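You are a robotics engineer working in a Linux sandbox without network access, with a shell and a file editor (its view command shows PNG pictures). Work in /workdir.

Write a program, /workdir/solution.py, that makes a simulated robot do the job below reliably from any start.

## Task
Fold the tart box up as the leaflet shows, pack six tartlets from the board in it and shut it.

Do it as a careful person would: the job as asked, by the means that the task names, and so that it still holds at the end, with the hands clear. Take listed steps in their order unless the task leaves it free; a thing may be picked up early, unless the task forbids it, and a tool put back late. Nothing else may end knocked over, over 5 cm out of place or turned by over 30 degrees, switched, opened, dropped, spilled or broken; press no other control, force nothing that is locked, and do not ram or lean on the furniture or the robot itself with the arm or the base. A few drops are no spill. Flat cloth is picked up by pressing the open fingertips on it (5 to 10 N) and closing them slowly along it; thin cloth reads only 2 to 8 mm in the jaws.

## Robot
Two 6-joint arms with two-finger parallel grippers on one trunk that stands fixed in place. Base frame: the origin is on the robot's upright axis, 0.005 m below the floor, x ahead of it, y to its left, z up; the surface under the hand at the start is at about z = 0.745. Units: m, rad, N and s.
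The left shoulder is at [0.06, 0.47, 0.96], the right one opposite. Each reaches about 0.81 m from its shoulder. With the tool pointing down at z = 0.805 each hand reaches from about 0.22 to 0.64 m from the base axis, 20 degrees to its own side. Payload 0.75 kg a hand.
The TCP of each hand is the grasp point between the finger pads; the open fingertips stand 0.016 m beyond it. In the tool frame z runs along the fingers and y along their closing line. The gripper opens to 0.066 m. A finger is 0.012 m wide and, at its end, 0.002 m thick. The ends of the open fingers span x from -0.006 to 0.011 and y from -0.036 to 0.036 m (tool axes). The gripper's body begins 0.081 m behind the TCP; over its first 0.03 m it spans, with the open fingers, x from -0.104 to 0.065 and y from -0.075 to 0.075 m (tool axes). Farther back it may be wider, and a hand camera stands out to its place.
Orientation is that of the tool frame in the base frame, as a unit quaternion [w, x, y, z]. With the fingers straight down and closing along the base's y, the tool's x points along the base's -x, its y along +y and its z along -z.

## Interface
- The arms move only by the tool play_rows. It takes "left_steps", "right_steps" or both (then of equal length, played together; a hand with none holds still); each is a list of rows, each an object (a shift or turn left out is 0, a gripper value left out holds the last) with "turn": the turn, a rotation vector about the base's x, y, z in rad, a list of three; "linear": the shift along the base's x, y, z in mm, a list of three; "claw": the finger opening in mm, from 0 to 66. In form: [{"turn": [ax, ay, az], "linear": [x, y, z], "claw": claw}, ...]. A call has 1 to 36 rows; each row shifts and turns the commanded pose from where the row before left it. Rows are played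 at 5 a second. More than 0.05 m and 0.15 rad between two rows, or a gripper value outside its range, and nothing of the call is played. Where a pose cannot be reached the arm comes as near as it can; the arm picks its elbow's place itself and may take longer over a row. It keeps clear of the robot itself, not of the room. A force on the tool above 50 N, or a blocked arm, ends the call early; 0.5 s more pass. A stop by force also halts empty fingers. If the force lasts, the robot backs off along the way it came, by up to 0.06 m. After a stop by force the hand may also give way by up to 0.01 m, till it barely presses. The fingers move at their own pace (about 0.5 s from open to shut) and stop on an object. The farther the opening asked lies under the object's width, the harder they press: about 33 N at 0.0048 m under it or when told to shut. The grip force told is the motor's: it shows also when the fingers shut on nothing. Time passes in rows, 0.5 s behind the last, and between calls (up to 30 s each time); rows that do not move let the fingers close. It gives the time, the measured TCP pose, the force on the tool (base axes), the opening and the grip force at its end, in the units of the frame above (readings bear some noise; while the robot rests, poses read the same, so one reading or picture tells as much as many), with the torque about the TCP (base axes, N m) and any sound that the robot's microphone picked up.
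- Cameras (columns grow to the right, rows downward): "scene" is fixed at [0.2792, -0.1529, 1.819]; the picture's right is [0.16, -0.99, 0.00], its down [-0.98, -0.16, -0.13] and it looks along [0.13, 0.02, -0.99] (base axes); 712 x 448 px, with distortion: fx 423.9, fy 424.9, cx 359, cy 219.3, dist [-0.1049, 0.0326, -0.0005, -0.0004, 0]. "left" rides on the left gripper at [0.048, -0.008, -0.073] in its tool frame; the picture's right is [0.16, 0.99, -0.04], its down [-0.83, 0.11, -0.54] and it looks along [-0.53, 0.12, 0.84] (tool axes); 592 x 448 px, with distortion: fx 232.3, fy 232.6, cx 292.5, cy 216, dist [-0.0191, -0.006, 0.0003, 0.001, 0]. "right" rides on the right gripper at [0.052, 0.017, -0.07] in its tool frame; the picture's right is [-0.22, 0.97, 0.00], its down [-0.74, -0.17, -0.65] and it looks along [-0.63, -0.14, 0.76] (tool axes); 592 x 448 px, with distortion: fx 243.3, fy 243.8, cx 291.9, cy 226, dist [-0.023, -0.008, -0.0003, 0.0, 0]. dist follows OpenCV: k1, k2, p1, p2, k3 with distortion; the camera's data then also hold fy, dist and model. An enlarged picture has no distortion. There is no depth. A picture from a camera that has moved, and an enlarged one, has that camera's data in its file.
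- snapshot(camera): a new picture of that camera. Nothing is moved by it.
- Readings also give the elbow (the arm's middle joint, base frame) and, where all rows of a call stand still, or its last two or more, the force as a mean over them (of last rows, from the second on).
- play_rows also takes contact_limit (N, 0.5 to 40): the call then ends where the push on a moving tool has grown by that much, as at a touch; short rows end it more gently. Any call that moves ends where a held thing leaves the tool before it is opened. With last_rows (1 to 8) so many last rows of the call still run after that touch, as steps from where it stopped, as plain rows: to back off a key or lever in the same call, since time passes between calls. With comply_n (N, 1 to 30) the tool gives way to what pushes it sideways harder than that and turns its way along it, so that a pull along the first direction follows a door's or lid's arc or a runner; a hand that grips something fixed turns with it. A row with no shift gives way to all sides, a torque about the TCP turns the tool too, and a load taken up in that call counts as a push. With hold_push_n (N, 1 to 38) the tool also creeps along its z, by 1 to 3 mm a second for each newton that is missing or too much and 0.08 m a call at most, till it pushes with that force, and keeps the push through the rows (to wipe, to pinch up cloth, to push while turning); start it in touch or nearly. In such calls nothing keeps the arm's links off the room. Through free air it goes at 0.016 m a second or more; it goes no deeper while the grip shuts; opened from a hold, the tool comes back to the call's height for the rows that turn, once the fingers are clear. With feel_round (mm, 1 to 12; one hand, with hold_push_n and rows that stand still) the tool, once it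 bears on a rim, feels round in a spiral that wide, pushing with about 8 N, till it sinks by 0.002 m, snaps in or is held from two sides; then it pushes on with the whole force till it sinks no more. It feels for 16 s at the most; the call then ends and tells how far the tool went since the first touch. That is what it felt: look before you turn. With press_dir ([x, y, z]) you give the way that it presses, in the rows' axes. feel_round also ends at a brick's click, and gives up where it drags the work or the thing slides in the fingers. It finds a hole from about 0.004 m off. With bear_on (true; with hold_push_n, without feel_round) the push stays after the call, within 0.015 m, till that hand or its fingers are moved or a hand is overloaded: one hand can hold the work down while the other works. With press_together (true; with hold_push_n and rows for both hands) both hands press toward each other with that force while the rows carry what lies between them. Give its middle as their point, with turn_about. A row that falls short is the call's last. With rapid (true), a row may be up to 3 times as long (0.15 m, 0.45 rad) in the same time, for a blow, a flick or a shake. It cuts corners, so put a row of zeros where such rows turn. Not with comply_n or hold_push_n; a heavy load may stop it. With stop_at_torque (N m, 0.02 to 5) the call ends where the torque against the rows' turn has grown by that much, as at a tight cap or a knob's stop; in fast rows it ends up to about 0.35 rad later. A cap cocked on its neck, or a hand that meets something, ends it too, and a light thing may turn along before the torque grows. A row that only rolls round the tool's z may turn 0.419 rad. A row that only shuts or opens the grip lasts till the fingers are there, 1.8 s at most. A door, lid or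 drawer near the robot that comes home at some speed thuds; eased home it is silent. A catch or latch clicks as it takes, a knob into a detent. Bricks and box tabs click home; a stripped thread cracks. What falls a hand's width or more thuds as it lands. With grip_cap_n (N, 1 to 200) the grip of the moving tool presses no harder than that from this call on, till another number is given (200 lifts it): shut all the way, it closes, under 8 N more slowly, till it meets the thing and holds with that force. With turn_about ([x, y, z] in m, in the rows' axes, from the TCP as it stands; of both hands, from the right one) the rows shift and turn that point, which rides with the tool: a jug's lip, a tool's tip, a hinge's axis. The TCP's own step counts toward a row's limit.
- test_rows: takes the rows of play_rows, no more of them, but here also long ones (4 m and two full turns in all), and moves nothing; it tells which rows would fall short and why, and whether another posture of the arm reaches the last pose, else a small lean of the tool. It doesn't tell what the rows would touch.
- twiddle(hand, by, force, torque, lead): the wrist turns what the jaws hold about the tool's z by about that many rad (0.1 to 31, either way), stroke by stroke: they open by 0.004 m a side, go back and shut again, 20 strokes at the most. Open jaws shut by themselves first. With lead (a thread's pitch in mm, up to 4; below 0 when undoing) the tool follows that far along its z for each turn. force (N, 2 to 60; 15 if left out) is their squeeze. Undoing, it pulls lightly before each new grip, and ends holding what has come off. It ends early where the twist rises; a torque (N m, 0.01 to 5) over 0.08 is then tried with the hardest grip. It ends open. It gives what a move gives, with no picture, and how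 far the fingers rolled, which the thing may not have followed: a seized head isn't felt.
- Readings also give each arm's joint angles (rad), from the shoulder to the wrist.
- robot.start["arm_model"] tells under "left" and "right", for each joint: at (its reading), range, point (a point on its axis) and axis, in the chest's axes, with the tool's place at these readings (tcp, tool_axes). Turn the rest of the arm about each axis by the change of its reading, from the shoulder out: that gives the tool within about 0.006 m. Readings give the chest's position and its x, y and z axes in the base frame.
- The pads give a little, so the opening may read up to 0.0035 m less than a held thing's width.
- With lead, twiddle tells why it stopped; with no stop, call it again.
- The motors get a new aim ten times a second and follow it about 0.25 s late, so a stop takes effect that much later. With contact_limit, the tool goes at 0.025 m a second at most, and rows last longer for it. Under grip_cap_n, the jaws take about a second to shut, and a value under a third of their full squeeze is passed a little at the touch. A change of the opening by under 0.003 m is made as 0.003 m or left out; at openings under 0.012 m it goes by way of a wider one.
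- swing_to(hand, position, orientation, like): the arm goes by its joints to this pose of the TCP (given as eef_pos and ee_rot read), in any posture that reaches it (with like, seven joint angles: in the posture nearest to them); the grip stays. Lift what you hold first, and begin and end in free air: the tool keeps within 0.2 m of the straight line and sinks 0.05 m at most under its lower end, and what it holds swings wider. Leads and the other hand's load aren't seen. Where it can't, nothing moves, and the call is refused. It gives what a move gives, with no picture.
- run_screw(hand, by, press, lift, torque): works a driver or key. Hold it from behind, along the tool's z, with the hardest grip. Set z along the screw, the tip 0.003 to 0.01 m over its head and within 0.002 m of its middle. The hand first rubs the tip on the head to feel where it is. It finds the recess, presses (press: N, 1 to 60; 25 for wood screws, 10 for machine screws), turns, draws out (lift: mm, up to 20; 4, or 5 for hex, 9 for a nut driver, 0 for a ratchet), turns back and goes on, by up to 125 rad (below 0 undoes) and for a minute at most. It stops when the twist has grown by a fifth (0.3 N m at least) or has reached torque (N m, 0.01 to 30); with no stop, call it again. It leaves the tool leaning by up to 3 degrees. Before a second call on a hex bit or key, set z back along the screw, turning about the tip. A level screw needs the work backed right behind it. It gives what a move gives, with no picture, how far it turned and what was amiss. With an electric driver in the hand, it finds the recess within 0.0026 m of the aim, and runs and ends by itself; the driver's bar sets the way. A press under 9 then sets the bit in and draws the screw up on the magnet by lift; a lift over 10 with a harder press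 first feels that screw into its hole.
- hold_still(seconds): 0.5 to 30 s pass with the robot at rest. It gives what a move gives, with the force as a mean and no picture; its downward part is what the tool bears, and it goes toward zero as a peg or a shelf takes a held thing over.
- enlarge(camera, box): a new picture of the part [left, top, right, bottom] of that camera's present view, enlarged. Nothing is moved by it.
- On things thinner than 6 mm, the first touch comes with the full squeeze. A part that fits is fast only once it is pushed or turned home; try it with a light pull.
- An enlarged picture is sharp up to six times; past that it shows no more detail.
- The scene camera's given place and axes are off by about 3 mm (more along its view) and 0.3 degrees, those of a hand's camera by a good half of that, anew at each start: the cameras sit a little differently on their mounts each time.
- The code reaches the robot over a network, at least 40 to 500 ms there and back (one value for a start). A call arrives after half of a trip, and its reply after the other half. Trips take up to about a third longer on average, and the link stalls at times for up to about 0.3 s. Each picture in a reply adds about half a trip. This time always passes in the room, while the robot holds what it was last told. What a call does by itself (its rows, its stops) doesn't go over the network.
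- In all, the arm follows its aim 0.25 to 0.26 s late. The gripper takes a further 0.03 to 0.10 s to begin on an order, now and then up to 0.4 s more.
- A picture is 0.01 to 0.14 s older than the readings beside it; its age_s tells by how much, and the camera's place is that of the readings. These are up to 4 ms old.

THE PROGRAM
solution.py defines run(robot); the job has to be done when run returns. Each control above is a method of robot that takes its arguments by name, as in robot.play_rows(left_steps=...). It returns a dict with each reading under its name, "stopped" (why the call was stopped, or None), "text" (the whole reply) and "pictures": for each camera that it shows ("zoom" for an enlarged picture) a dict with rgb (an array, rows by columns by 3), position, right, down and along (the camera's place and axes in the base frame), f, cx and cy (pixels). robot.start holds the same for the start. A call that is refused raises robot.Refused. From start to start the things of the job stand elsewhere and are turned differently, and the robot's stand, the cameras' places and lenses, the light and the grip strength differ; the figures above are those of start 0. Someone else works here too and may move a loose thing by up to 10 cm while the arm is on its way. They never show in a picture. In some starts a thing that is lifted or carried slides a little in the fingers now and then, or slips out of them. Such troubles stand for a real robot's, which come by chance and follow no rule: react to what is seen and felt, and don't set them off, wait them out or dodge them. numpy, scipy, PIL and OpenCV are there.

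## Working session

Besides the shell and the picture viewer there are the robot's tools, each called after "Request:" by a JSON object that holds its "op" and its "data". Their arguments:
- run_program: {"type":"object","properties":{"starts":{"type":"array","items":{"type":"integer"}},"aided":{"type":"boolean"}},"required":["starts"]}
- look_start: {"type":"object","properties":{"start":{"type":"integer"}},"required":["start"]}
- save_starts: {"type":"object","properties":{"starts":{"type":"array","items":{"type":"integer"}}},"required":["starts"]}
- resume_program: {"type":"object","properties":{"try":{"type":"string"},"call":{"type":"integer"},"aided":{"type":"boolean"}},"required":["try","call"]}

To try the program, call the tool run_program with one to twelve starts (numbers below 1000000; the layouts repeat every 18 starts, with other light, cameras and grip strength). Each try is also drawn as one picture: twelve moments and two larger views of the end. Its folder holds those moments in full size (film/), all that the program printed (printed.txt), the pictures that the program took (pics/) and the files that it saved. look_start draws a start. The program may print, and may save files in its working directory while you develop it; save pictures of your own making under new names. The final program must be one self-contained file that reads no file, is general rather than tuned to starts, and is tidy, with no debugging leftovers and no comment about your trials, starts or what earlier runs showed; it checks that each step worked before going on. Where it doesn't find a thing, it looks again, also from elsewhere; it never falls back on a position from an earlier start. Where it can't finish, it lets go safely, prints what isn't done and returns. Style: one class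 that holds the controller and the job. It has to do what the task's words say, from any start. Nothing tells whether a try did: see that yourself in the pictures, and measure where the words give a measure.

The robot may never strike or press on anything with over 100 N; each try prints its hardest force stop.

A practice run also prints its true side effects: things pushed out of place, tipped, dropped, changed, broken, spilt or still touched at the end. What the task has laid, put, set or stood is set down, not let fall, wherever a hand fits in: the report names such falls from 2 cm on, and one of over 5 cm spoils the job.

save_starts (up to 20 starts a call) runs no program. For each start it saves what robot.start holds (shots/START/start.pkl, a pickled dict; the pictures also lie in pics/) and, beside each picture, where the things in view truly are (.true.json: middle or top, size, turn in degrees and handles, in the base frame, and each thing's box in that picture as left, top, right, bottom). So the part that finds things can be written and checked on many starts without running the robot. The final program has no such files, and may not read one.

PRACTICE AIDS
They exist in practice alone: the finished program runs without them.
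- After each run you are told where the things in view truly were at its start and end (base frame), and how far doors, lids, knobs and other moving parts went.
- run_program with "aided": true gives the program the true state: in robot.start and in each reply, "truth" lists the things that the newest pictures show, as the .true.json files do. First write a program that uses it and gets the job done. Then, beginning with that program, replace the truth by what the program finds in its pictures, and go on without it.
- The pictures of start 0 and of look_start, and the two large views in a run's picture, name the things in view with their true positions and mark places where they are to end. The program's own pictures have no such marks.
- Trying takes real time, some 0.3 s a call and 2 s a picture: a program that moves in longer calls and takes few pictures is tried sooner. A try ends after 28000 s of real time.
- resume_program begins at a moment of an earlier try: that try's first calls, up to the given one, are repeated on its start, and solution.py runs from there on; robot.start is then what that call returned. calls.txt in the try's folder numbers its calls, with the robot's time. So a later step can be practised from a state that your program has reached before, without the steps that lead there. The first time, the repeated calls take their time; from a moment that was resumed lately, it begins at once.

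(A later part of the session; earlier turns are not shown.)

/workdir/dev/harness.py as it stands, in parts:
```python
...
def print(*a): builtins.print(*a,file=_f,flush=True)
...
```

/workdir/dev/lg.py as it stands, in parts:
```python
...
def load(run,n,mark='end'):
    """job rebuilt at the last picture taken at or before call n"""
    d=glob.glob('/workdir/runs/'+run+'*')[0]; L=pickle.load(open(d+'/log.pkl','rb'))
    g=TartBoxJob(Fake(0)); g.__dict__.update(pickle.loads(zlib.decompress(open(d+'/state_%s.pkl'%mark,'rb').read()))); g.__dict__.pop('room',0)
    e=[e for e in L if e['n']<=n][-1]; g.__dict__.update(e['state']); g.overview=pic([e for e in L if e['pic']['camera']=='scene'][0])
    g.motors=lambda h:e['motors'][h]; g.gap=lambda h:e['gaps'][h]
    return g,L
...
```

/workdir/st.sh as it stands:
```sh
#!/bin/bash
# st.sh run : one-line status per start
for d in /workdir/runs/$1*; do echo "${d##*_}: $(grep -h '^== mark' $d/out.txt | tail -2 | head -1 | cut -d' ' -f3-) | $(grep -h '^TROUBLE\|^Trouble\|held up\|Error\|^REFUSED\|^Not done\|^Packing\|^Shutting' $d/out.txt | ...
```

Request:
{"op": "run_program", "data": {"starts": [309,312,315,301,317,318,319,320,321,322,323,324], "aided": true}}

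```text
start 309: the program ran to its end; ended at 1350 s after 625 calls; force stops 0; side effects: tartlet broken; picture: runs/155_start309/film.png
truly, at the start (base frame, m): tart box middle [0.477, 0.079, 0.749], turned -29.0 degrees; tartlet middle [0.32, -0.295, 0.77], turned -119.0 degrees; tart box inside top [0.477, 0.08, 0.751], turned -29.0 degrees; tartlet middle [0.516, -0.2, 0.77], turned 80.0 degrees; tartlet middle [0.324, -0.182, 0.77], turned -155.0 degrees; tartlet middle [0.397, -0.282, 0.77], turned 29.0 degrees; tartlet middle [0.413, -0.222, 0.77], turned -170.0 degrees; tartlet middle [0.501, -0.28, 0.77], turned 15.0 degrees; board middle [0.411, -0.25, 0.754], turned 87.0 degrees; tart box left front ear middle [0.317, 0.04, 0.749], turned to -0.0 degrees (shut 90.0, open 0.0); tart box left side middle [0.372, 0.138, 0.749], turned to 0.0 degrees (shut 90.0, open 0.0); tart box front wall middle [0.422, -0.017, 0.749], turned to -0.0 degrees (shut 90.0, open 0.0); tart box wall top middle [0.409, -0.041, 0.749], turned to -0.0 degrees (shut 90.0, open 0.0); tart box inner wall middle [0.396, -0.064, 0.749], turned to 0.0 degrees (shut 90.0, open 0.0); tart box left back ear middle [0.426, 0.233, 0.749], turned to 0.0 degrees (shut 90.0, open 0.0); tart box right front ear middle [0.526, -0.078, 0.749], turned to -0.0 degrees (shut 90.0, open 0.0)
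truly, at the end (base frame, m): tart box middle [0.37, -0.079, 0.749], turned -3.0 degrees; tart box inside top [0.37, -0.078, 0.751], turned -3.0 degrees; board middle [0.41, -0.257, 0.754], turned 87.0 degrees
truly, parts that move: tart box left front ear turns from 90 (shut) to 0 (open) degrees: -0 at the start, -1.2 to 151.9 on the way, 89.6 at the end; tart box left side turns from 90 (shut) to 0 (open) degrees: 0 at the start, 0 to 123.7 on the way, 88.9 at the end; tart box front wall turns from 90 (shut) to 0 (open) degrees: -0 at the start, -0.7 to 90.5 on the way, 89.4 at the end; tart box wall top turns from 90 (shut) to 0 (open) degrees: -0 at the start, -0.1 to 97.4 on the way, 83.9 at the end; tart box inner wall turns from 90 (shut) to 0 (open) degrees: 0 at the start, 0 to 108.1 on the way, 95.1 at the end; tart box left back ear turns from 90 (shut) to 0 (open) degrees: 0 at the start, -1.2 to 90.2 on the way, 90 at the end; tart box right front ear turns from 90 (shut) to 0 (open) degrees: -0 at the start, -1.1 to 151.9 on the way, 89.6 at the end; tart box left lid wing turns from 90 (shut) to 0 (open) degrees: 0 at the start, 0 to 170.2 on the way, 92.9 at the end

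start 312: the program ran to its end; ended at 1683 s after 779 calls; force stops 0; side effects: tartlet broken; picture: runs/155_start312/film.png
truly, at the start (base frame, m): tart box middle [0.462, 0.301, 0.735], turned -6.0 degrees; tartlet middle [0.402, -0.023, 0.757], turned 88.0 degrees; tart box inside top [0.462, 0.302, 0.737], turned -6.0 degrees; tartlet middle [0.363, -0.078, 0.757], turned 148.0 degrees; tartlet middle [0.385, -0.172, 0.757], turned -105.0 degrees; tartlet middle [0.499, -0.056, 0.757], turned 116.0 degrees; tartlet middle [0.438, -0.12, 0.757], turned 15.0 degrees; tartlet middle [0.33, -0.142, 0.757], turned 54.0 degrees; tart box left front ear middle [0.332, 0.201, 0.735], turned to -0.0 degrees (shut 90.0, open 0.0); tart box front wall middle [0.451, 0.191, 0.735], turned to -0.0 degrees (shut 90.0, open 0.0); tart box wall top middle [0.449, 0.164, 0.735], turned to -0.0 degrees (shut 90.0, open 0.0); board middle [0.396, -0.104, 0.74], turned 142.0 degrees; tart box inner wall middle [0.446, 0.138, 0.735], turned to 0.0 degrees (shut 90.0, open 0.0); tart box left side middle [0.342, 0.312, 0.735], turned to 0.0 degrees (shut 90.0, open 0.0); tart box right front ear middle [0.57, 0.177, 0.735], turned to -0.0 degrees (shut 90.0, open 0.0); tart box left back ear middle [0.353, 0.422, 0.735], turned to 0.0 degrees (shut 90.0, open 0.0)
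truly, at the end (base frame, m): tart box middle [0.355, 0.134, 0.735], turned 8.0 degrees; tartlet middle [0.35, 0.169, 0.748], turned 177.0 degrees; tart box inside top [0.355, 0.136, 0.737], turned 8.0 degrees; tartlet middle [0.357, 0.105, 0.748], turned -138.0 degrees; tartlet middle [0.407, 0.176, 0.748], turned 100.0 degrees; tartlet middle [0.413, 0.112, 0.748], turned 154.0 degrees; tartlet middle [0.294, 0.159, 0.748], turned -175.0 degrees; tartlet middle [0.46, -0.129, 0.768], turned 74.0 degrees; tart box lid flap middle [0.318, 0.41, 0.841], turned to 64.4 degrees (shut 90.0, open 0.0); tart box left lid wing middle [0.239, 0.319, 0.807], turned to 94.0 degrees (shut 90.0, open 0.0); tart box lid middle [0.328, 0.336, 0.789], turned to -1.4 degrees (shut 90.0, open 0.0); tart box right lid wing middle [0.418, 0.343, 0.807], turned to 94.8 degrees (shut 90.0, open 0.0)
truly, parts that move: tart box left front ear turns from 90 (shut) to 0 (open) degrees: -0 at the start, -3.9 to 151.6 on the way, 89.6 at the end; tart box front wall turns from 90 (shut) to 0 (open) degrees: -0 at the start, -1.4 to 90.7 on the way, 89.4 at the end; tart box wall top turns from 90 (shut) to 0 (open) degrees: -0 at the start, -0.1 to 97.5 on the way, 94 at the end; tart box inner wall turns from 90 (shut) to 0 (open) degrees: 0 at the start, 0 to 109 on the way, 85.2 at the end; tart box left side turns from 90 (shut) to 0 (open) degrees: 0 at the start, 0 to 113.8 on the way, 89.7 at the end; tart box right front ear turns from 90 (shut) to 0 (open) degrees: -0 at the start, -1.1 to 152.1 on the way, 89.6 at the end; tart box left back ear turns from 90 (shut) to 0 (open) degrees: 0 at the start, -4.1 to 89.5 on the way, 89.2 at the end; tart box left lid wing turns from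 90 (shut) to 0 (open) degrees: 0 at the start, 0 to 172 on the way, 94 at the end

start 315: the program ran to its end; ended at 1557 s after 707 calls; force stops 0; side effects: tartlet broken; picture: runs/155_start315/film.png
truly, at the start (base frame, m): tart box middle [0.326, 0.29, 0.748], turned 47.0 degrees; tartlet middle [0.468, -0.172, 0.77], turned -65.0 degrees; tart box inside top [0.325, 0.291, 0.75], turned 47.0 degrees; tartlet middle [0.392, -0.136, 0.77], turned -102.0 degrees; tartlet middle [0.35, 0.015, 0.77], turned 51.0 degrees; tartlet middle [0.444, 0.023, 0.77], turned 145.0 degrees; tartlet middle [0.36, -0.053, 0.77], turned -118.0 degrees; tartlet middle [0.455, -0.051, 0.77], turned -67.0 degrees; tart box front wall middle [0.407, 0.214, 0.748], turned to -0.0 degrees (shut 90.0, open 0.0); tart box wall top middle [0.427, 0.196, 0.748], turned to -0.0 degrees (shut 90.0, open 0.0); tart box inner wall middle [0.446, 0.178, 0.748], turned to 0.0 degrees (shut 90.0, open 0.0); tart box left front ear middle [0.327, 0.125, 0.748], turned to -0.0 degrees (shut 90.0, open 0.0); tart box left side middle [0.245, 0.201, 0.748], turned to 0.0 degrees (shut 90.0, open 0.0); tart box right front ear middle [0.49, 0.301, 0.748], turned to -0.0 degrees (shut 90.0, open 0.0); tart box right side middle [0.408, 0.378, 0.748], turned to 0.0 degrees (shut 90.0, open 0.0); tart box back wall middle [0.246, 0.365, 0.748], turned to -0.0 degrees (shut 90.0, open 0.0)
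truly, at the end (base frame, m): tart box middle [0.375, 0.157, 0.748], turned 5.0 degrees; tartlet middle [0.373, 0.192, 0.761], turned 97.0 degrees; tart box inside top [0.374, 0.158, 0.75], turned 5.0 degrees; tartlet middle [0.376, 0.128, 0.761], turned 175.0 degrees; tartlet middle [0.429, 0.196, 0.761], turned 159.0 degrees; tartlet middle [0.438, 0.131, 0.761], turned -36.0 degrees; tartlet middle [0.315, 0.185, 0.761], turned 137.0 degrees; tartlet middle [0.324, 0.121, 0.761], turned 12.0 degrees
truly, parts that move: tart box front wall turns from 90 (shut) to 0 (open) degrees: -0 at the start, -0 to 90.6 on the way, 89.4 at the end; tart box wall top turns from 90 (shut) to 0 (open) degrees: -0 at the start, -0.1 to 97.7 on the way, 82.7 at the end; tart box inner wall turns from 90 (shut) to 0 (open) degrees: 0 at the start, 0 to 108.8 on the way, 96.4 at the end; tart box left front ear turns from 90 (shut) to 0 (open) degrees: -0 at the start, -1.1 to 152.4 on the way, 89.6 at the end; tart box left side turns from 90 (shut) to 0 (open) degrees: 0 at the start, 0 to 118.8 on the way, 88.8 at the end; tart box right front ear turns from 90 (shut) to 0 (open) degrees: -0 at the start, -1.1 to 152.4 on the way, 89.6 at the end; tart box right side turns from 90 (shut) to 0 (open) degrees: 0 at the start, 0 to 112.6 on the way, 89.7 at the end; tart box back wall turns from 90 (shut) to 0 (open) degrees: -0 at the start, -1.8 to 90.5 on the way, 90.5 at the end

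start 301: the program ran to its end; ended at 1760 s after 729 calls; force stops 0; side effects: tartlet broken; picture: runs/155_start301/film.png
truly, at the start (base frame, m): tart box middle [0.41, 0.185, 0.734], turned 2.0 degrees; tartlet middle [0.46, -0.077, 0.755], turned -155.0 degrees; tart box inside top [0.41, 0.186, 0.736], turned 2.0 degrees; tartlet middle [0.536, -0.173, 0.755], turned 121.0 degrees; tartlet middle [0.547, -0.06, 0.755], turned 45.0 degrees; tartlet middle [0.446, -0.147, 0.755], turned -62.0 degrees; tartlet middle [0.377, -0.162, 0.755], turned -76.0 degrees; tartlet middle [0.396, -0.04, 0.755], turned -115.0 degrees; tart box left front ear middle [0.294, 0.068, 0.734], turned to -0.0 degrees (shut 90.0, open 0.0); tart box left side middle [0.29, 0.18, 0.734], turned to 0.0 degrees (shut 90.0, open 0.0); tart box front wall middle [0.414, 0.075, 0.734], turned to -0.0 degrees (shut 90.0, open 0.0); tart box wall top middle [0.415, 0.048, 0.734], turned to -0.0 degrees (shut 90.0, open 0.0); tart box inner wall middle [0.416, 0.021, 0.734], turned to 0.0 degrees (shut 90.0, open 0.0); board middle [0.462, -0.109, 0.739], turned -98.0 degrees; tart box left back ear middle [0.286, 0.29, 0.734], turned to 0.0 degrees (shut 90.0, open 0.0); tart box back wall middle [0.406, 0.295, 0.734], turned to -0.0 degrees (shut 90.0, open 0.0)
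truly, at the end (base frame, m): tart box middle [0.37, 0.085, 0.734], turned 8.0 degrees; tartlet middle [0.361, 0.118, 0.746], turned -72.0 degrees; tart box inside top [0.369, 0.087, 0.736], turned 8.0 degrees; tartlet middle [0.42, 0.127, 0.746], turned -110.0 degrees; tartlet middle [0.31, 0.111, 0.746], turned 48.0 degrees
truly, parts that move: tart box left front ear turns from 90 (shut) to 0 (open) degrees: -0 at the start, -1 to 151.8 on the way, 89.6 at the end; tart box left side turns from 90 (shut) to 0 (open) degrees: 0 at the start, 0 to 122.4 on the way, 89.6 at the end; tart box front wall turns from 90 (shut) to 0 (open) degrees: -0 at the start, -1.6 to 90.6 on the way, 89.4 at the end; tart box wall top turns from 90 (shut) to 0 (open) degrees: -0 at the start, -0.1 to 98 on the way, 93.7 at the end; tart box inner wall turns from 90 (shut) to 0 (open) degrees: 0 at the start, 0 to 109.3 on the way, 85.4 at the end; tart box left back ear turns from 90 (shut) to 0 (open) degrees: 0 at the start, -1.1 to 90 on the way, 90 at the end; tart box back wall turns from 90 (shut) to 0 (open) degrees: -0 at the start, -1.8 to 90.5 on the way, 87.5 at the end; tart box lid flap turns from 90 (shut) to 0 (open) degrees: 0 at the start, 0 to 117.9 on the way, 84.9 at the end

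start 317: the program ran to its end; ended at 1471 s after 660 calls; force stops 0; side effects: none; picture: runs/155_start317/film.png
truly, at the start (base frame, m): tart box middle [0.281, 0.369, 0.748], turned 6.0 degrees; tartlet middle [0.422, 0.06, 0.77], turned 175.0 degrees; tart box inside top [0.281, 0.371, 0.75], turned 6.0 degrees; tartlet middle [0.357, 0.06, 0.77], turned -124.0 degrees; tartlet middle [0.434, -0.024, 0.77], turned -164.0 degrees; tartlet middle [0.526, -0.032, 0.77], turned 154.0 degrees; tartlet middle [0.492, 0.055, 0.77], turned -32.0 degrees; tartlet middle [0.365, -0.023, 0.77], turned -73.0 degrees; board middle [0.432, 0.008, 0.753], turned -88.0 degrees; tart box front wall middle [0.292, 0.26, 0.748], turned to -0.0 degrees (shut 90.0, open 0.0); tart box wall top middle [0.295, 0.233, 0.748], turned to -0.0 degrees (shut 90.0, open 0.0); tart box inner wall middle [0.297, 0.207, 0.748], turned to 0.0 degrees (shut 90.0, open 0.0); tart box right front ear middle [0.411, 0.27, 0.748], turned to -0.0 degrees (shut 90.0, open 0.0); tart box right side middle [0.4, 0.381, 0.748], turned to 0.0 degrees (shut 90.0, open 0.0); tart box left side middle [0.161, 0.357, 0.748], turned to 0.0 degrees (shut 90.0, open 0.0); box leaflet middle [0.6, 0.385, 0.88], turned -87.0 degrees
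truly, at the end (base frame, m): tart box middle [0.385, 0.19, 0.748], turned -3.0 degrees; tartlet middle [0.387, 0.227, 0.761], turned -125.0 degrees; tart box inside top [0.385, 0.192, 0.75], turned -3.0 degrees; tartlet middle [0.448, 0.222, 0.761], turned -138.0 degrees; tartlet middle [0.442, 0.156, 0.761], turned -2.0 degrees; tartlet middle [0.331, 0.228, 0.761], turned -135.0 degrees; tartlet middle [0.333, 0.163, 0.761], turned -172.0 degrees; tart box left back ear middle [0.32, 0.278, 0.772], turned to 89.8 degrees (shut 90.0, open 0.0)
truly, parts that move: tart box front wall turns from 90 (shut) to 0 (open) degrees: -0 at the start, -2.6 to 90.1 on the way, 89.4 at the end; tart box wall top turns from 90 (shut) to 0 (open) degrees: -0 at the start, -0.1 to 97.8 on the way, 82.5 at the end; tart box inner wall turns from 90 (shut) to 0 (open) degrees: 0 at the start, 0 to 109.4 on the way, 96.5 at the end; tart box right front ear turns from 90 (shut) to 0 (open) degrees: -0 at the start, -1.1 to 142.3 on the way, 89.6 at the end; tart box right side turns from 90 (shut) to 0 (open) degrees: 0 at the start, 0 to 115.2 on the way, 89.4 at the end; tart box left side turns from 90 (shut) to 0 (open) degrees: 0 at the start, 0 to 118.8 on the way, 89 at the end; tart box lid flap turns from 90 (shut) to 0 (open) degrees: 0 at the start, 0 to 128.7 on the way, 88.3 at the end; tart box lid turns from 90 (shut) to 0 (open) degrees: 0 at the start, -1.4 to 92 on the way, 92 at the end

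start 318: the program ran to its end; ended at 1343 s after 618 calls; force stops 0; side effects: none; picture: runs/155_start318/film.png
truly, at the start (base frame, m): tart box middle [0.401, 0.203, 0.748], turned 17.0 degrees; tartlet middle [0.444, -0.282, 0.769], turned -179.0 degrees; tart box inside top [0.4, 0.205, 0.75], turned 17.0 degrees; tartlet middle [0.501, -0.198, 0.769], turned -59.0 degrees; tartlet middle [0.411, -0.204, 0.769], turned -67.0 degrees; tartlet middle [0.58, -0.148, 0.769], turned 57.0 degrees; tartlet middle [0.498, -0.091, 0.769], turned -15.0 degrees; tartlet middle [0.424, -0.143, 0.769], turned 8.0 degrees; tart box left front ear middle [0.319, 0.06, 0.748], turned to -0.0 degrees (shut 90.0, open 0.0); tart box front wall middle [0.433, 0.098, 0.748], turned to -0.0 degrees (shut 90.0, open 0.0); tart box wall top middle [0.441, 0.072, 0.748], turned to -0.0 degrees (shut 90.0, open 0.0); tart box inner wall middle [0.449, 0.047, 0.748], turned to 0.0 degrees (shut 90.0, open 0.0); tart box left side middle [0.286, 0.168, 0.748], turned to 0.0 degrees (shut 90.0, open 0.0); board middle [0.479, -0.18, 0.753], turned -45.0 degrees; tart box right front ear middle [0.549, 0.131, 0.748], turned to -0.0 degrees (shut 90.0, open 0.0); tart box left back ear middle [0.254, 0.272, 0.748], turned to 0.0 degrees (shut 90.0, open 0.0)
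truly, at the end (base frame, m): tart box middle [0.363, 0.005, 0.748], turned 7.0 degrees; tart box inside top [0.363, 0.007, 0.75], turned 7.0 degrees
truly, parts that move: tart box left front ear turns from 90 (shut) to 0 (open) degrees: -0 at the start, -1.1 to 146.4 on the way, 89.6 at the end; tart box front wall turns from 90 (shut) to 0 (open) degrees: -0 at the start, -2.5 to 90.8 on the way, 89.4 at the end; tart box wall top turns from 90 (shut) to 0 (open) degrees: -0 at the start, -0.3 to 97.5 on the way, 82.2 at the end; tart box inner wall turns from 90 (shut) to 0 (open) degrees: 0 at the start, 0 to 108.1 on the way, 96.8 at the end; tart box left side turns from 90 (shut) to 0 (open) degrees: 0 at the start, 0 to 109.5 on the way, 89 at the end; tart box right front ear turns from 90 (shut) to 0 (open) degrees: -0 at the start, -1.1 to 151.4 on the way, 89.6 at the end; tart box left back ear turns from 90 (shut) to 0 (open) degrees: 0 at the start, -1.1 to 90.1 on the way, 90.1 at the end; tart box lid flap turns from 90 (shut) to 0 (open) degrees: 0 at the start, 0 to 127.4 on the way, 86.9 at the end

start 319: the program ran to its end; ended at 1475 s after 653 calls; force stops 0; side effects: none; picture: runs/155_start319/film.png
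truly, at the start (base frame, m): tart box middle [0.41, 0.185, 0.734], turned 2.0 degrees; tartlet middle [0.46, -0.077, 0.755], turned -155.0 degrees; tart box inside top [0.41, 0.186, 0.736], turned 2.0 degrees; tartlet middle [0.536, -0.173, 0.755], turned 121.0 degrees; tartlet middle [0.547, -0.06, 0.755], turned 45.0 degrees; tartlet middle [0.446, -0.147, 0.755], turned -62.0 degrees; tartlet middle [0.377, -0.162, 0.755], turned -76.0 degrees; tartlet middle [0.396, -0.04, 0.755], turned -115.0 degrees; board middle [0.462, -0.109, 0.739], turned -98.0 degrees; tart box left side middle [0.29, 0.18, 0.734], turned to 0.0 degrees (shut 90.0, open 0.0); tart box back wall middle [0.406, 0.295, 0.734], turned to -0.0 degrees (shut 90.0, open 0.0); tart box left back ear middle [0.286, 0.29, 0.734], turned to 0.0 degrees (shut 90.0, open 0.0); tart box front wall middle [0.414, 0.075, 0.734], turned to -0.0 degrees (shut 90.0, open 0.0); tart box left front ear middle [0.294, 0.068, 0.734], turned to -0.0 degrees (shut 90.0, open 0.0); tart box wall top middle [0.415, 0.048, 0.734], turned to -0.0 degrees (shut 90.0, open 0.0); tart box right side middle [0.53, 0.189, 0.734], turned to 0.0 degrees (shut 90.0, open 0.0)
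truly, at the end (base frame, m): tart box middle [0.38, 0.09, 0.734], turned 3.0 degrees; tartlet middle [0.373, 0.127, 0.746], turned 141.0 degrees; tart box inside top [0.38, 0.092, 0.736], turned 3.0 degrees; tartlet middle [0.378, 0.06, 0.746], turned -109.0 degrees; tartlet middle [0.438, 0.127, 0.746], turned 0.0 degrees; tartlet middle [0.439, 0.064, 0.746], turned 14.0 degrees; tartlet middle [0.321, 0.125, 0.746], turned 48.0 degrees; tart box left front ear middle [0.317, 0.003, 0.758], turned to 89.6 degrees (shut 90.0, open 0.0); tart box wall top middle [0.384, 0.007, 0.782], turned to 84.8 degrees (shut 90.0, open 0.0); tart box left side middle [0.284, 0.085, 0.758], turned to 89.6 degrees (shut 90.0, open 0.0); tart box left lid wing middle [0.289, 0.09, 0.76], turned to 93.0 degrees (shut 90.0, open 0.0)
truly, parts that move: tart box left side turns from 90 (shut) to 0 (open) degrees: 0 at the start, 0 to 116 on the way, 89.6 at the end; tart box back wall turns from 90 (shut) to 0 (open) degrees: -0 at the start, -1.8 to 90.5 on the way, 89.8 at the end; tart box left back ear turns from 90 (shut) to 0 (open) degrees: 0 at the start, -1.2 to 90.3 on the way, 90.1 at the end; tart box front wall turns from 90 (shut) to 0 (open) degrees: -0 at the start, -0.3 to 91.3 on the way, 89.4 at the end; tart box left front ear turns from 90 (shut) to 0 (open) degrees: -0 at the start, -1.1 to 154 on the way, 89.6 at the end; tart box wall top turns from 90 (shut) to 0 (open) degrees: -0 at the start, -0.1 to 97.6 on the way, 84.8 at the end; tart box right side turns from 90 (shut) to 0 (open) degrees: 0 at the start, 0 to 116.4 on the way, 90.2 at the end; tart box lid flap turns from 90 (shut) to 0 (open) degrees: 0 at the start, 0 to 117.2 on the way, 85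 at the end

start 320: the program ran to its end; ended at 1277 s after 595 calls; force stops 0; side effects: none; picture: runs/155_start320/film.png
truly, at the start (base frame, m): tart box middle [0.361, 0.138, 0.742], turned -7.0 degrees; tartlet middle [0.385, -0.16, 0.763], turned 100.0 degrees; tart box inside top [0.361, 0.14, 0.744], turned -7.0 degrees; tartlet middle [0.303, -0.124, 0.763], turned -60.0 degrees; tartlet middle [0.342, -0.322, 0.763], turned -108.0 degrees; tartlet middle [0.36, -0.236, 0.763], turned 51.0 degrees; tartlet middle [0.271, -0.272, 0.763], turned 116.0 degrees; tartlet middle [0.297, -0.195, 0.763], turned 99.0 degrees; tart box wall top middle [0.344, 0.002, 0.742], turned to -0.0 degrees (shut 90.0, open 0.0); tart box inner wall middle [0.34, -0.024, 0.742], turned to 0.0 degrees (shut 90.0, open 0.0); tart box left front ear middle [0.228, 0.042, 0.742], turned to -0.0 degrees (shut 90.0, open 0.0); tart box front wall middle [0.347, 0.028, 0.742], turned to -0.0 degrees (shut 90.0, open 0.0); tart box left side middle [0.242, 0.153, 0.742], turned to 0.0 degrees (shut 90.0, open 0.0); tart box right front ear middle [0.466, 0.011, 0.742], turned to -0.0 degrees (shut 90.0, open 0.0); board middle [0.323, -0.219, 0.747], turned 170.0 degrees; tart box right side middle [0.48, 0.122, 0.742], turned to 0.0 degrees (shut 90.0, open 0.0)
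truly, at the end (base frame, m): tart box middle [0.374, 0.006, 0.742], turned -4.0 degrees; tartlet middle [0.38, 0.039, 0.754], turned 98.0 degrees; tart box inside top [0.374, 0.008, 0.744], turned -4.0 degrees; tartlet middle [0.373, -0.026, 0.754], turned 49.0 degrees; tartlet middle [0.432, 0.033, 0.754], turned 30.0 degrees; board middle [0.323, -0.219, 0.747], turned 170.0 degrees
truly, parts that move: tart box wall top turns from 90 (shut) to 0 (open) degrees: -0 at the start, -0.1 to 97.9 on the way, 94.3 at the end; tart box inner wall turns from 90 (shut) to 0 (open) degrees: 0 at the start, 0 to 109.2 on the way, 84.8 at the end; tart box left front ear turns from 90 (shut) to 0 (open) degrees: -0 at the start, -1.1 to 153 on the way, 89.6 at the end; tart box front wall turns from 90 (shut) to 0 (open) degrees: -0 at the start, -1.2 to 90.4 on the way, 89.4 at the end; tart box left side turns from 90 (shut) to 0 (open) degrees: 0 at the start, 0 to 129.5 on the way, 89.6 at the end; tart box right front ear turns from 90 (shut) to 0 (open) degrees: -0 at the start, -1 to 152 on the way, 89.6 at the end; tart box right side turns from 90 (shut) to 0 (open) degrees: 0 at the start, 0 to 112.6 on the way, 90.1 at the end; tart box lid flap turns from 90 (shut) to 0 (open) degrees: 0 at the start, 0 to 129.3 on the way, 86.4 at the end

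start 321: the program ran to its end; ended at 1411 s after 607 calls; force stops 0; side effects: none; picture: runs/155_start321/film.png
truly, at the start (base frame, m): tart box middle [0.407, 0.137, 0.733], turned -8.0 degrees; tartlet middle [0.531, -0.232, 0.755], turned -52.0 degrees; tart box inside top [0.408, 0.139, 0.735], turned -8.0 degrees; tartlet middle [0.598, -0.152, 0.755], turned 95.0 degrees; tartlet middle [0.498, -0.154, 0.755], turned -68.0 degrees; tartlet middle [0.621, -0.255, 0.755], turned 143.0 degrees; tartlet middle [0.533, -0.092, 0.755], turned 136.0 degrees; tartlet middle [0.664, -0.207, 0.755], turned -11.0 degrees; board middle [0.584, -0.193, 0.738], turned -130.0 degrees; tart box left front ear middle [0.273, 0.042, 0.733], turned to -0.0 degrees (shut 90.0, open 0.0); tart box front wall middle [0.392, 0.028, 0.733], turned to -0.0 degrees (shut 90.0, open 0.0); tart box left side middle [0.288, 0.154, 0.733], turned to 0.0 degrees (shut 90.0, open 0.0); tart box wall top middle [0.389, 0.002, 0.733], turned to -0.0 degrees (shut 90.0, open 0.0); tart box inner wall middle [0.385, -0.025, 0.733], turned to 0.0 degrees (shut 90.0, open 0.0); tart box left back ear middle [0.303, 0.262, 0.733], turned to 0.0 degrees (shut 90.0, open 0.0); tart box back wall middle [0.422, 0.247, 0.733], turned to -0.0 degrees (shut 90.0, open 0.0)
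truly, at the end (base frame, m): tart box middle [0.368, -0.031, 0.733], turned 2.0 degrees; tart box inside top [0.368, -0.029, 0.735], turned 2.0 degrees
truly, parts that move: tart box left front ear turns from 90 (shut) to 0 (open) degrees: -0 at the start, -4.8 to 152.2 on the way, 89.6 at the end; tart box front wall turns from 90 (shut) to 0 (open) degrees: -0 at the start, -0.8 to 90.3 on the way, 89.4 at the end; tart box left side turns from 90 (shut) to 0 (open) degrees: 0 at the start, 0 to 120 on the way, 89.5 at the end; tart box wall top turns from 90 (shut) to 0 (open) degrees: -0 at the start, -0 to 97.7 on the way, 92.8 at the end; tart box inner wall turns from 90 (shut) to 0 (open) degrees: 0 at the start, 0 to 110.1 on the way, 86.3 at the end; tart box left back ear turns from 90 (shut) to 0 (open) degrees: 0 at the start, -5.1 to 89.6 on the way, 89.6 at the end; tart box back wall turns from 90 (shut) to 0 (open) degrees: -0 at the start, -1.8 to 90.5 on the way, 90 at the end; tart box lid flap turns from 90 (shut) to 0 (open) degrees: 0 at the start, 0 to 118.7 on the way, 85.4 at the end

start 322: the program ran to its end; ended at 1306 s after 628 calls; force stops 0; side effects: tartlet broken; picture: runs/155_start322/film.png
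truly, at the start (base frame, m): tart box middle [0.372, 0.431, 0.75], turned -5.0 degrees; tartlet middle [0.435, -0.114, 0.771], turned -11.0 degrees; tart box inside top [0.372, 0.433, 0.752], turned -5.0 degrees; tartlet middle [0.513, -0.052, 0.771], turned 74.0 degrees; tartlet middle [0.328, -0.144, 0.771], turned -139.0 degrees; tartlet middle [0.299, -0.076, 0.771], turned 89.0 degrees; tartlet middle [0.463, 0.014, 0.771], turned -50.0 degrees; tartlet middle [0.399, -0.009, 0.771], turned -6.0 degrees; board middle [0.41, -0.069, 0.755], turned -65.0 degrees; tart box inner wall middle [0.358, 0.268, 0.75], turned to 0.0 degrees (shut 90.0, open 0.0); tart box wall top middle [0.36, 0.294, 0.75], turned to -0.0 degrees (shut 90.0, open 0.0); tart box front wall middle [0.362, 0.321, 0.75], turned to -0.0 degrees (shut 90.0, open 0.0); tart box left front ear middle [0.243, 0.329, 0.75], turned to -0.0 degrees (shut 90.0, open 0.0); tart box right front ear middle [0.482, 0.309, 0.75], turned to -0.0 degrees (shut 90.0, open 0.0); tart box left side middle [0.252, 0.441, 0.75], turned to 0.0 degrees (shut 90.0, open 0.0); tart box right side middle [0.491, 0.421, 0.75], turned to 0.0 degrees (shut 90.0, open 0.0)
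truly, at the end (base frame, m): tart box middle [0.35, 0.127, 0.75], turned 9.0 degrees; tartlet middle [0.344, 0.159, 0.762], turned -3.0 degrees; tart box inside top [0.35, 0.129, 0.752], turned 9.0 degrees; tartlet middle [0.354, 0.097, 0.762], turned 108.0 degrees; tartlet middle [0.293, 0.15, 0.762], turned -48.0 degrees
truly, parts that move: tart box inner wall turns from 90 (shut) to 0 (open) degrees: 0 at the start, 0 to 109.7 on the way, 90.7 at the end; tart box wall top turns from 90 (shut) to 0 (open) degrees: -0 at the start, -0.2 to 97.7 on the way, 88.5 at the end; tart box front wall turns from 90 (shut) to 0 (open) degrees: -0 at the start, -0 to 90.3 on the way, 89.4 at the end; tart box left front ear turns from 90 (shut) to 0 (open) degrees: -0 at the start, -3.8 to 143.5 on the way, 89.6 at the end; tart box right front ear turns from 90 (shut) to 0 (open) degrees: -0 at the start, -2.6 to 152.6 on the way, 89.6 at the end; tart box left side turns from 90 (shut) to 0 (open) degrees: 0 at the start, 0 to 115.1 on the way, 89.1 at the end; tart box right side turns from 90 (shut) to 0 (open) degrees: 0 at the start, 0 to 114.4 on the way, 90.1 at the end; tart box left lid wing turns from 90 (shut) to 0 (open) degrees: 0 at the start, 0 to 172 on the way, 92.9 at the end

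start 323: the program ran to its end; ended at 1501 s after 666 calls; force stops 0; side effects: none; picture: runs/155_start323/film.png
truly, at the start (base frame, m): tart box middle [0.432, 0.256, 0.732], turned 14.0 degrees; tartlet middle [0.551, 0.006, 0.753], turned -65.0 degrees; tart box inside top [0.432, 0.258, 0.734], turned 14.0 degrees; tartlet middle [0.366, -0.059, 0.753], turned -174.0 degrees; tartlet middle [0.399, -0.138, 0.753], turned -171.0 degrees; tartlet middle [0.558, -0.094, 0.753], turned 148.0 degrees; tartlet middle [0.477, -0.106, 0.753], turned -106.0 degrees; tartlet middle [0.448, -0.043, 0.753], turned 5.0 degrees; tart box left side middle [0.316, 0.227, 0.732], turned to 0.0 degrees (shut 90.0, open 0.0); board middle [0.474, -0.059, 0.737], turned -71.0 degrees; tart box left front ear middle [0.343, 0.118, 0.732], turned to -0.0 degrees (shut 90.0, open 0.0); tart box front wall middle [0.459, 0.15, 0.732], turned to -0.0 degrees (shut 90.0, open 0.0); tart box wall top middle [0.466, 0.123, 0.732], turned to -0.0 degrees (shut 90.0, open 0.0); tart box inner wall middle [0.472, 0.098, 0.732], turned to 0.0 degrees (shut 90.0, open 0.0); tart box left back ear middle [0.289, 0.333, 0.732], turned to 0.0 degrees (shut 90.0, open 0.0); tart box back wall middle [0.405, 0.363, 0.732], turned to -0.0 degrees (shut 90.0, open 0.0)
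truly, at the end (base frame, m): tart box middle [0.364, 0.109, 0.732], turned 10.0 degrees; tartlet middle [0.354, 0.143, 0.744], turned -114.0 degrees; tart box inside top [0.364, 0.11, 0.734], turned 10.0 degrees; tartlet middle [0.413, 0.153, 0.744], turned -36.0 degrees; tartlet middle [0.424, 0.09, 0.744], turned -114.0 degrees; tartlet middle [0.302, 0.132, 0.744], turned -159.0 degrees
truly, parts that move: tart box left side turns from 90 (shut) to 0 (open) degrees: 0 at the start, 0 to 113.3 on the way, 89.3 at the end; tart box left front ear turns from 90 (shut) to 0 (open) degrees: -0 at the start, -1 to 151.4 on the way, 89.6 at the end; tart box front wall turns from 90 (shut) to 0 (open) degrees: -0 at the start, -1.2 to 90.5 on the way, 89.4 at the end; tart box wall top turns from 90 (shut) to 0 (open) degrees: -0 at the start, -0 to 97.9 on the way, 91 at the end; tart box inner wall turns from 90 (shut) to 0 (open) degrees: 0 at the start, 0 to 109.1 on the way, 88.2 at the end; tart box left back ear turns from 90 (shut) to 0 (open) degrees: 0 at the start, -1.1 to 91.5 on the way, 91.2 at the end; tart box back wall turns from 90 (shut) to 0 (open) degrees: -0 at the start, -1.8 to 90.5 on the way, 90.5 at the end; tart box lid flap turns from 90 (shut) to 0 (open) degrees: 0 at the start, 0 to 125.3 on the way, 87.7 at the end

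start 324: the program ran to its end; ended at 1390 s after 562 calls; force stops 0; side effects: none; picture: runs/155_start324/film.png
truly, at the start (base frame, m): tart box middle [0.489, 0.026, 0.746], turned 1.0 degrees; tartlet middle [0.425, -0.313, 0.768], turned 105.0 degrees; tart box inside top [0.489, 0.028, 0.748], turned 1.0 degrees; tartlet middle [0.349, -0.245, 0.768], turned 62.0 degrees; tartlet middle [0.51, -0.229, 0.768], turned 155.0 degrees; tartlet middle [0.356, -0.321, 0.768], turned 125.0 degrees; tartlet middle [0.518, -0.314, 0.768], turned 135.0 degrees; tartlet middle [0.426, -0.248, 0.768], turned 60.0 degrees; tart box left side middle [0.369, 0.024, 0.746], turned to 0.0 degrees (shut 90.0, open 0.0); tart box left front ear middle [0.372, -0.089, 0.746], turned to -0.0 degrees (shut 90.0, open 0.0); tart box left back ear middle [0.366, 0.133, 0.746], turned to 0.0 degrees (shut 90.0, open 0.0); board middle [0.438, -0.294, 0.751], turned 87.0 degrees; tart box front wall middle [0.491, -0.084, 0.746], turned to -0.0 degrees (shut 90.0, open 0.0); tart box wall top middle [0.492, -0.111, 0.746], turned to -0.0 degrees (shut 90.0, open 0.0); tart box back wall middle [0.486, 0.137, 0.746], turned to -0.0 degrees (shut 90.0, open 0.0); tart box inner wall middle [0.493, -0.137, 0.746], turned to 0.0 degrees (shut 90.0, open 0.0)
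truly, at the end (base frame, m): tart box middle [0.39, -0.053, 0.746], turned -2.0 degrees; tart box inside top [0.39, -0.051, 0.748], turned -2.0 degrees; board middle [0.438, -0.294, 0.751], turned 87.0 degrees
truly, parts that move: tart box left side turns from 90 (shut) to 0 (open) degrees: 0 at the start, 0 to 114.7 on the way, 88.8 at the end; tart box left front ear turns from 90 (shut) to 0 (open) degrees: -0 at the start, -1.1 to 152 on the way, 89.6 at the end; tart box left back ear turns from 90 (shut) to 0 (open) degrees: 0 at the start, -1.1 to 90 on the way, 90 at the end; tart box front wall turns from 90 (shut) to 0 (open) degrees: -0 at the start, -1.2 to 90.2 on the way, 89.4 at the end; tart box wall top turns from 90 (shut) to 0 (open) degrees: -0 at the start, -0 to 96.9 on the way, 81.9 at the end; tart box back wall turns from 90 (shut) to 0 (open) degrees: -0 at the start, -1.9 to 90.5 on the way, 90.5 at the end; tart box inner wall turns from 90 (shut) to 0 (open) degrees: 0 at the start, 0 to 108.8 on the way, 97.1 at the end; tart box lid flap turns from 90 (shut) to 0 (open) degrees: 0 at the start, 0 to 137.2 on the way, 87.9 at the end
```

```bash
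cd /workdir; ./st.sh 155; for d in runs/155*; do echo -n "${d##*_} "; grep '^grip\|^holds' $d/out.txt | awk '/^grip 44/{printf "| "} /^grip/{printf "%s/%.1f ", $3, $4} /^holds/{printf "h%s ", $NF}'; echo; done; grep -i broken runs/155_start309/printed.txt
```

```text
start301: shut 729 t=1758 | 
start309: shut 625 t=1349 | 
start312: back 415 t=1037 |  3 Trouble packing the tartlets: no tartlet is in reach; 1 Not done packed;
start315: shut 707 t=1556 | 
start317: shut 660 t=1470 | 
start318: shut 618 t=1342 | 
start319: shut 653 t=1474 | 
start320: shut 595 t=1277 | 
start321: shut 607 t=1410 | 
start322: shut 628 t=1306 | 
start323: shut 666 t=1500 | 
start324: shut 562 t=1388 | 
start301 | 43.9/0.8 40.6/0.6 37.1/0.8 h0.2 | 44.9/0.1 39.1/0.9 37.2/0.7 h0.1 h0.9 | 44.0/0.8 40.8/2.0 h1.8 h1.6 | 44.0/1.2 44.0/1.0 h0.7 h1.0 | 44.4/1.4 h1.3 h0.6 | 44.4/0.7 41.3/1.6 h2.1 h1.9 | 44.7/2.6 h0.9 h0.9 | 44.4/1.0 42.5/1.5 h1.4 h1.5 | 44.0/1.8 h1.4 h0.7 
start309 | 43.9/0.7 42.4/0.9 h1.6 h0.8 | 44.3/0.7 40.6/0.5 38.5/1.4 h1.7 h1.1 | 43.9/0.9 42.6/0.9 h1.6 h1.2 | 44.2/0.4 40.7/1.1 37.1/1.4 h0.8 h1.2 | 44.1/1.0 41.3/1.1 41.3/1.4 h1.2 h1.5 | 40.0/9.3 h0.2 h1.4 h0.5 
start312 | 43.7/0.1 40.7/1.2 40.7/1.1 h0.9 h0.7 | 44.5/1.1 38.9/1.4 h1.3 h1.6 | 43.9/0.5 40.5/1.0 37.4/0.9 h1.2 h0.9 | 44.3/0.6 40.7/0.6 40.3/0.9 h0.0 | 44.1/0.6 40.7/0.9 39.7/1.2 h1.3 h0.9 | 44.1/0.7 36.7/7.0 h1.7 h0.8 h1.0 h0.0 | 43.9/0.7 42.4/0.8 h0.6 h0.0 | 43.9/0.8 41.6/1.1 41.6/0.8 h0.7 h1.2 | 44.1/0.3 40.7/1.2 39.7/1.4 h1.4 h1.6 
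start315 | 43.4/0.8 40.3/0.8 37.4/1.8 h1.9 h1.3 | 43.7/0.3 40.6/0.8 40.6/1.4 h1.3 h3.2 | 44.5/0.8 40.8/2.1 h1.8 h2.1 | 43.9/0.8 41.0/1.1 40.8/2.0 h1.8 h1.7 | 44.3/0.2 41.3/1.6 h1.4 h1.7 | 42.9/0.8 40.6/2.0 h1.9 h1.5 | 44.1/0.9 40.4/0.9 37.2/1.6 h1.5 h1.6 
start317 | 44.4/1.7 h1.2 h1.1 | 43.9/1.4 h1.1 h1.4 | 43.9/1.1 42.3/2.0 h1.7 h1.5 | 43.0/2.9 h2.2 h1.0 | 42.3/2.4 h2.3 h2.0 | 44.6/1.6 h0.0 | 43.9/1.1 40.0/2.9 h2.6 h2.4 
start318 | 44.6/2.1 h1.7 h2.0 | 44.4/1.2 44.0/1.5 h0.8 h1.1 | 44.6/2.9 h2.1 h2.1 | 46.0/1.6 h0.1 h0.0 h0.0 | 45.8/1.4 h0.0 h0.0 h0.1 | 46.0/1.9 h1.6 h1.4 | 45.8/1.4 h1.2 h1.6 | 45.2/2.5 h2.6 h2.7 
start319 | 44.1/0.6 40.7/2.1 h2.3 h2.1 | 44.1/1.2 41.8/1.5 h1.9 h1.8 | 42.9/1.4 h1.6 h1.5 | 42.9/1.8 h1.8 h1.9 | 44.1/1.1 41.4/2.6 h2.4 h2.7 | 44.1/1.0 40.7/2.0 h2.2 h2.6 | 44.1/0.7 41.4/2.2 h2.4 h2.6 | 44.1/1.5 h0.2 h0.7 | 44.1/0.9 41.4/1.6 h1.4 h0.9 
start320 | 44.8/3.0 h3.8 h3.1 | 46.1/1.4 h1.6 h2.3 | 44.8/3.2 h3.4 h3.3 | 43.2/5.0 h5.2 h4.7 | 47.0/1.2 h2.3 h1.7 | 45.8/2.7 h2.6 h2.5 
start321 | 44.6/1.4 h3.1 h2.5 h3.5 | 44.8/2.6 h2.4 h2.9 | 45.8/1.6 h1.0 h1.3 | 45.0/2.7 h1.9 h2.0 | 44.8/1.8 h2.5 h2.1 | 44.9/2.7 h2.8 h2.9 
start322 | 44.8/1.5 h1.6 h0.0 | 44.0/0.9 40.5/1.2 40.5/1.1 h1.1 h1.2 | 44.0/0.8 41.0/2.1 h2.4 h2.3 | 44.3/0.9 42.9/1.6 h1.5 h1.2 | 44.0/0.9 43.5/1.5 h1.3 h1.1 | 44.8/1.0 44.8/1.4 h1.5 h0.7 | 43.2/2.2 h2.0 h2.3 
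start323 | 44.5/1.6 h1.0 h1.7 | 44.9/1.9 h1.6 h1.7 | 46.5/0.8 h0.7 h1.2 | 44.3/1.8 h1.7 h1.7 | 44.5/0.8 41.9/2.3 h1.8 h2.4 | 44.5/1.0 43.9/1.2 h0.9 h1.1 | 44.2/1.1 41.3/1.8 h1.8 h1.4 
start324 | 45.4/2.6 h2.4 h2.4 | 46.1/1.9 h1.8 h2.0 | 45.7/2.1 h2.0 h1.8 | 45.4/2.5 h2.1 h2.2 | 45.7/2.2 h2.3 h2.5 | 45.4/2.4 h2.3 h2.6 
```

```bash
cd /workdir && sed -n '431,478p' runs/154_start312/calls.txt | awk '{printf "%s %s %s; ", $1,$2,substr($4,1,4)}'; python3 - <<'E'
import pickle,cv2,numpy as np
L=pickle.load(open('/workdir/runs/154_start312/log.pkl','rb'))
E=[e for e in L if 430<e['n']<570 and e['pic']['camera']=='left' and e['gaps']['left']<50]
ims=[]
for e in E[:12]:
    im=cv2.imdecode(e['png'],1)[130:400,130:460,::-1].copy(); cv2.putText(im,str(e['n']),(5,20),0,.7,(0,0,255),2); ims.append(im)
ims+= [ims[0]*0]*(12-len(ims))
cv2.imwrite('/tmp/m.png',np.vstack([np.hstack(ims[k:k+4]) for k in (0,4,8)]))
E
```

```text
431 1077.9 snap; 432 1078.2 enla; 433 1085.2 play; 434 1086.0 play; 435 1086.2 snap; 436 1088.0 play; 437 1089.0 play; 438 1090.0 play; 439 1091.1 play; 440 1091.3 snap; 441 1092.9 play; 442 1096.6 play; 443 1097.4 swin; 444 1098.3 swin; 445 1099.9 play; 446 1102.1 play; 447 1103.0 play; 448 1103.2 snap; 449 1109.7 play; 450 1110.7 play; 451 1111.8 play; 452 1112.0 snap; 453 1113.9 play; 454 1116.4 play; 455 1120.7 play; 456 1120.8 enla; 457 1121.1 snap; 458 1121.3 enla; 459 1129.1 play; 460 1130.0 play; 461 1130.1 snap; 462 1131.9 play; 463 1132.2 snap; 464 1133.8 play; 465 1134.7 play; 466 1138.3 play; 467 1139.1 swin; 468 1140.0 swin; 469 1140.8 play; 470 1142.5 play; 471 1143.4 play; 472 1143.5 snap; 473 1149.8 play; 474 1150.1 snap; 475 1152.0 play; 476 1154.5 play; 477 1158.8 play; 478 1158.9 enla; 
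```

View /tmp/m.png

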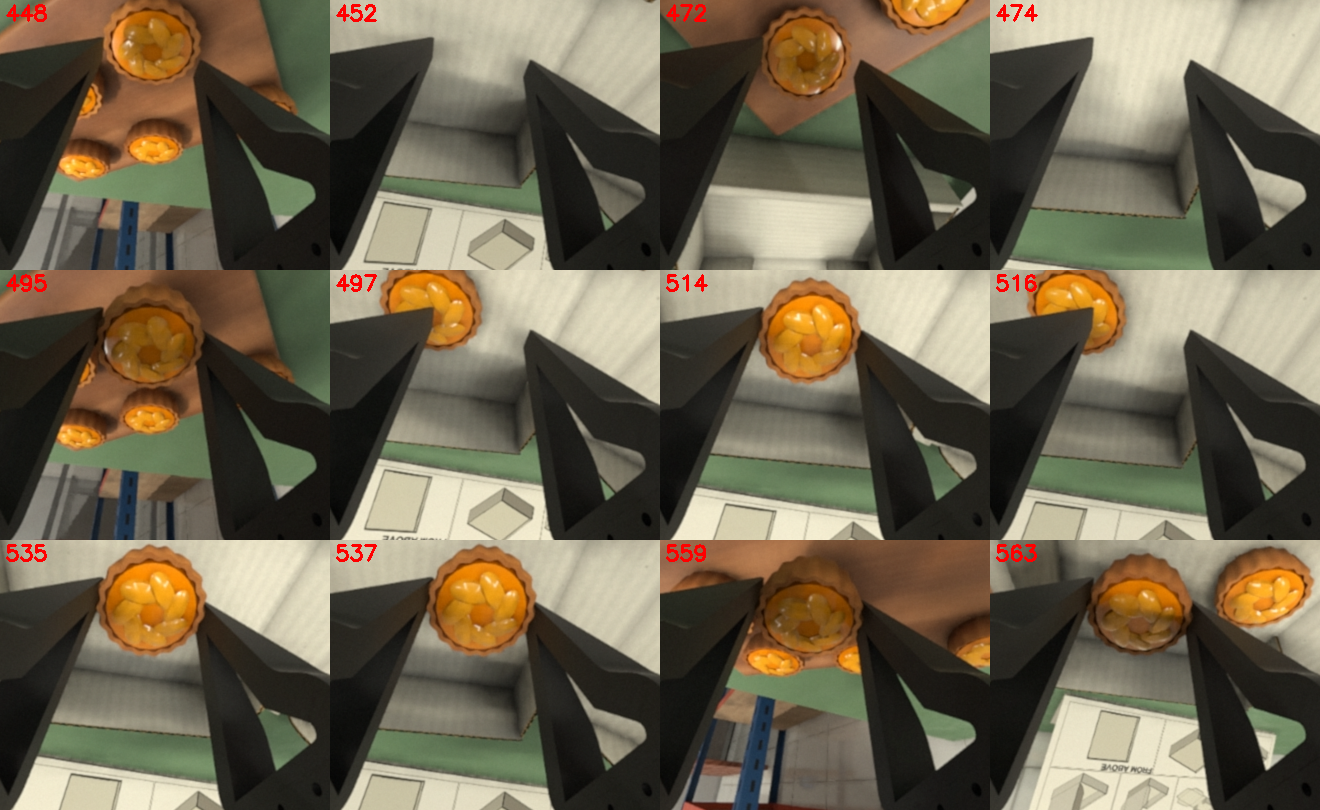

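```bash
cd /workdir && for s in 322 319 312; do echo -n "$s "; grep '^grip\|^holds\|left the tool' runs/155_start$s/out.txt | awk '/^grip 44/{printf "| "} /^grip/{printf "%s/%.1f ", $3, $4} /^holds/{printf "h%s/%s ", $(NF-1),$NF} /left the/{printf "! "}'; echo; done; python3 - <<'E'
import pickle,zlib
s=pickle.loads(zlib.decompress(open('/workdir/runs/155_start322/state_packed.pkl','rb').read()))
print(s['tarts'][0]); print([sorted(set(t)-set(s['tarts'][0])) for t in s['tarts']], [t.get('size') for t in s['tarts']])
E
cat runs/155_start322/printed.txt | head; tail -22 runs/155_start312/out.txt | cut -c1-140; ls runs/155_start312/pics | grep png | tail -30 | tr '\n' ' '
```

```text
322 | 44.8/1.5 h44.8/1.6 ! h44.3/0.0 ! | 44.0/0.9 ! ! 40.5/1.2 40.5/1.1 h40.5/1.1 h40.5/1.2 ! | 44.0/0.8 ! 41.0/2.1 h41.0/2.4 h41.0/2.3 ! | 44.3/0.9 42.9/1.6 h42.9/1.5 h43.7/1.2 ! | 44.0/0.9 43.5/1.5 h43.5/1.3 h43.5/1.1 | 44.8/1.0 44.8/1.4 h44.8/1.5 h44.8/0.7 ! | 43.2/2.2 h43.2/2.0 h43.2/2.3 
319 ! ! | 44.1/0.6 ! 40.7/2.1 h40.7/2.3 h40.7/2.1 ! | 44.1/1.2 41.8/1.5 h41.8/1.9 h41.8/1.8 ! | 42.9/1.4 h42.9/1.6 h42.9/1.5 ! | 42.9/1.8 h42.9/1.8 h42.9/1.9 ! | 44.1/1.1 41.4/2.6 h41.4/2.4 h41.4/2.7 ! | 44.1/1.0 ! 40.7/2.0 h40.7/2.2 h40.7/2.6 ! | 44.1/0.7 41.4/2.2 h41.4/2.4 h41.4/2.6 ! ! | 44.1/1.5 h44.1/0.2 h44.1/0.7 ! | 44.1/0.9 ! 41.4/1.6 h41.4/1.4 h41.4/0.9 
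312 ! ! ! ! | 43.7/0.1 ! 40.7/1.2 40.7/1.1 h40.7/0.9 h40.7/0.7 ! | 44.5/1.1 38.9/1.4 h38.9/1.3 h38.9/1.6 ! | 43.9/0.5 ! 40.5/1.0 ! ! 37.4/0.9 h37.4/1.2 h37.4/0.9 | 44.3/0.6 ! ! ! 40.7/0.6 40.3/0.9 ! ! h35.9/0.0 ! | 44.1/0.6 ! 40.7/0.9 39.7/1.2 h39.7/1.3 h39.7/0.9 ! | 44.1/0.7 36.7/7.0 ! h40.5/1.7 ! h40.5/0.8 h40.5/1.0 ! ! h40.1/0.0 ! | 43.9/0.7 42.4/0.8 h42.6/0.6 ! h41.2/0.0 ! ! | 43.9/0.8 41.6/1.1 41.6/0.8 h41.6/0.7 h41.6/1.2 ! | 44.1/0.3 40.7/1.2 39.7/1.4 h39.7/1.4 h39.7/1.6 
{'name': 'tartlet', 'centre': [0.344, 0.161, 0.762], 'size': [0.05, 0.05, 0.022], 'yaw': -3.0, 'tilt': 0, 'foot_top_z': [0.752, 0.773]}
[[], [], [], [], [], []] [[0.05, 0.05, 0.022], [0.05, 0.05, 0.022], [0.05, 0.05, 0.022], [0.05, 0.05, 0.022], [0.05, 0.05, 0.022], [0.05, 0.05, 0.022]]
only 5
only 5
only 5
only 5
tarts [[-2, -28], [-57, 34], [0, 37], [55, -28], [58, 37]] 5
Trouble packing the tartlets: no tartlet is in reach
752 look (-0 -0 -0) bw~26 308/66 
only 5
only 5
only 5
only 5
tarts [[-2, -28], [-56, 34], [0, 37], [55, -28], [58, 37]] 5
Trouble packing the tartlets: no tartlet is in reach
766 look (0 -0 0) bw~26 299/64 
only 5
only 5
only 5
only 5
tarts [[-2, -28], [-57, 34], [0, 37], [55, -28], [58, 37]] 5
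Trouble packing the tartlets: no tartlet is in reach
Not done packed
== mark end 779 t=1683
748_right.png 750_right.png 756_zoom.png 757_scene.png 758_zoom.png 759_zoom.png 761_left.png 764_right.png 768_left.png 770_left.png 783_left.png 786_left.png 792_zoom.png 793_scene.png 794_zoom.png 795_zoom.png 797_left.png 800_right.png 806_zoom.png 807_scene.png 808_zoom.png 809_zoom.png 811_left.png 814_right.png 820_zoom.png 821_scene.png 822_zoom.png 823_zoom.png 825_left.png 828_right.png 
```

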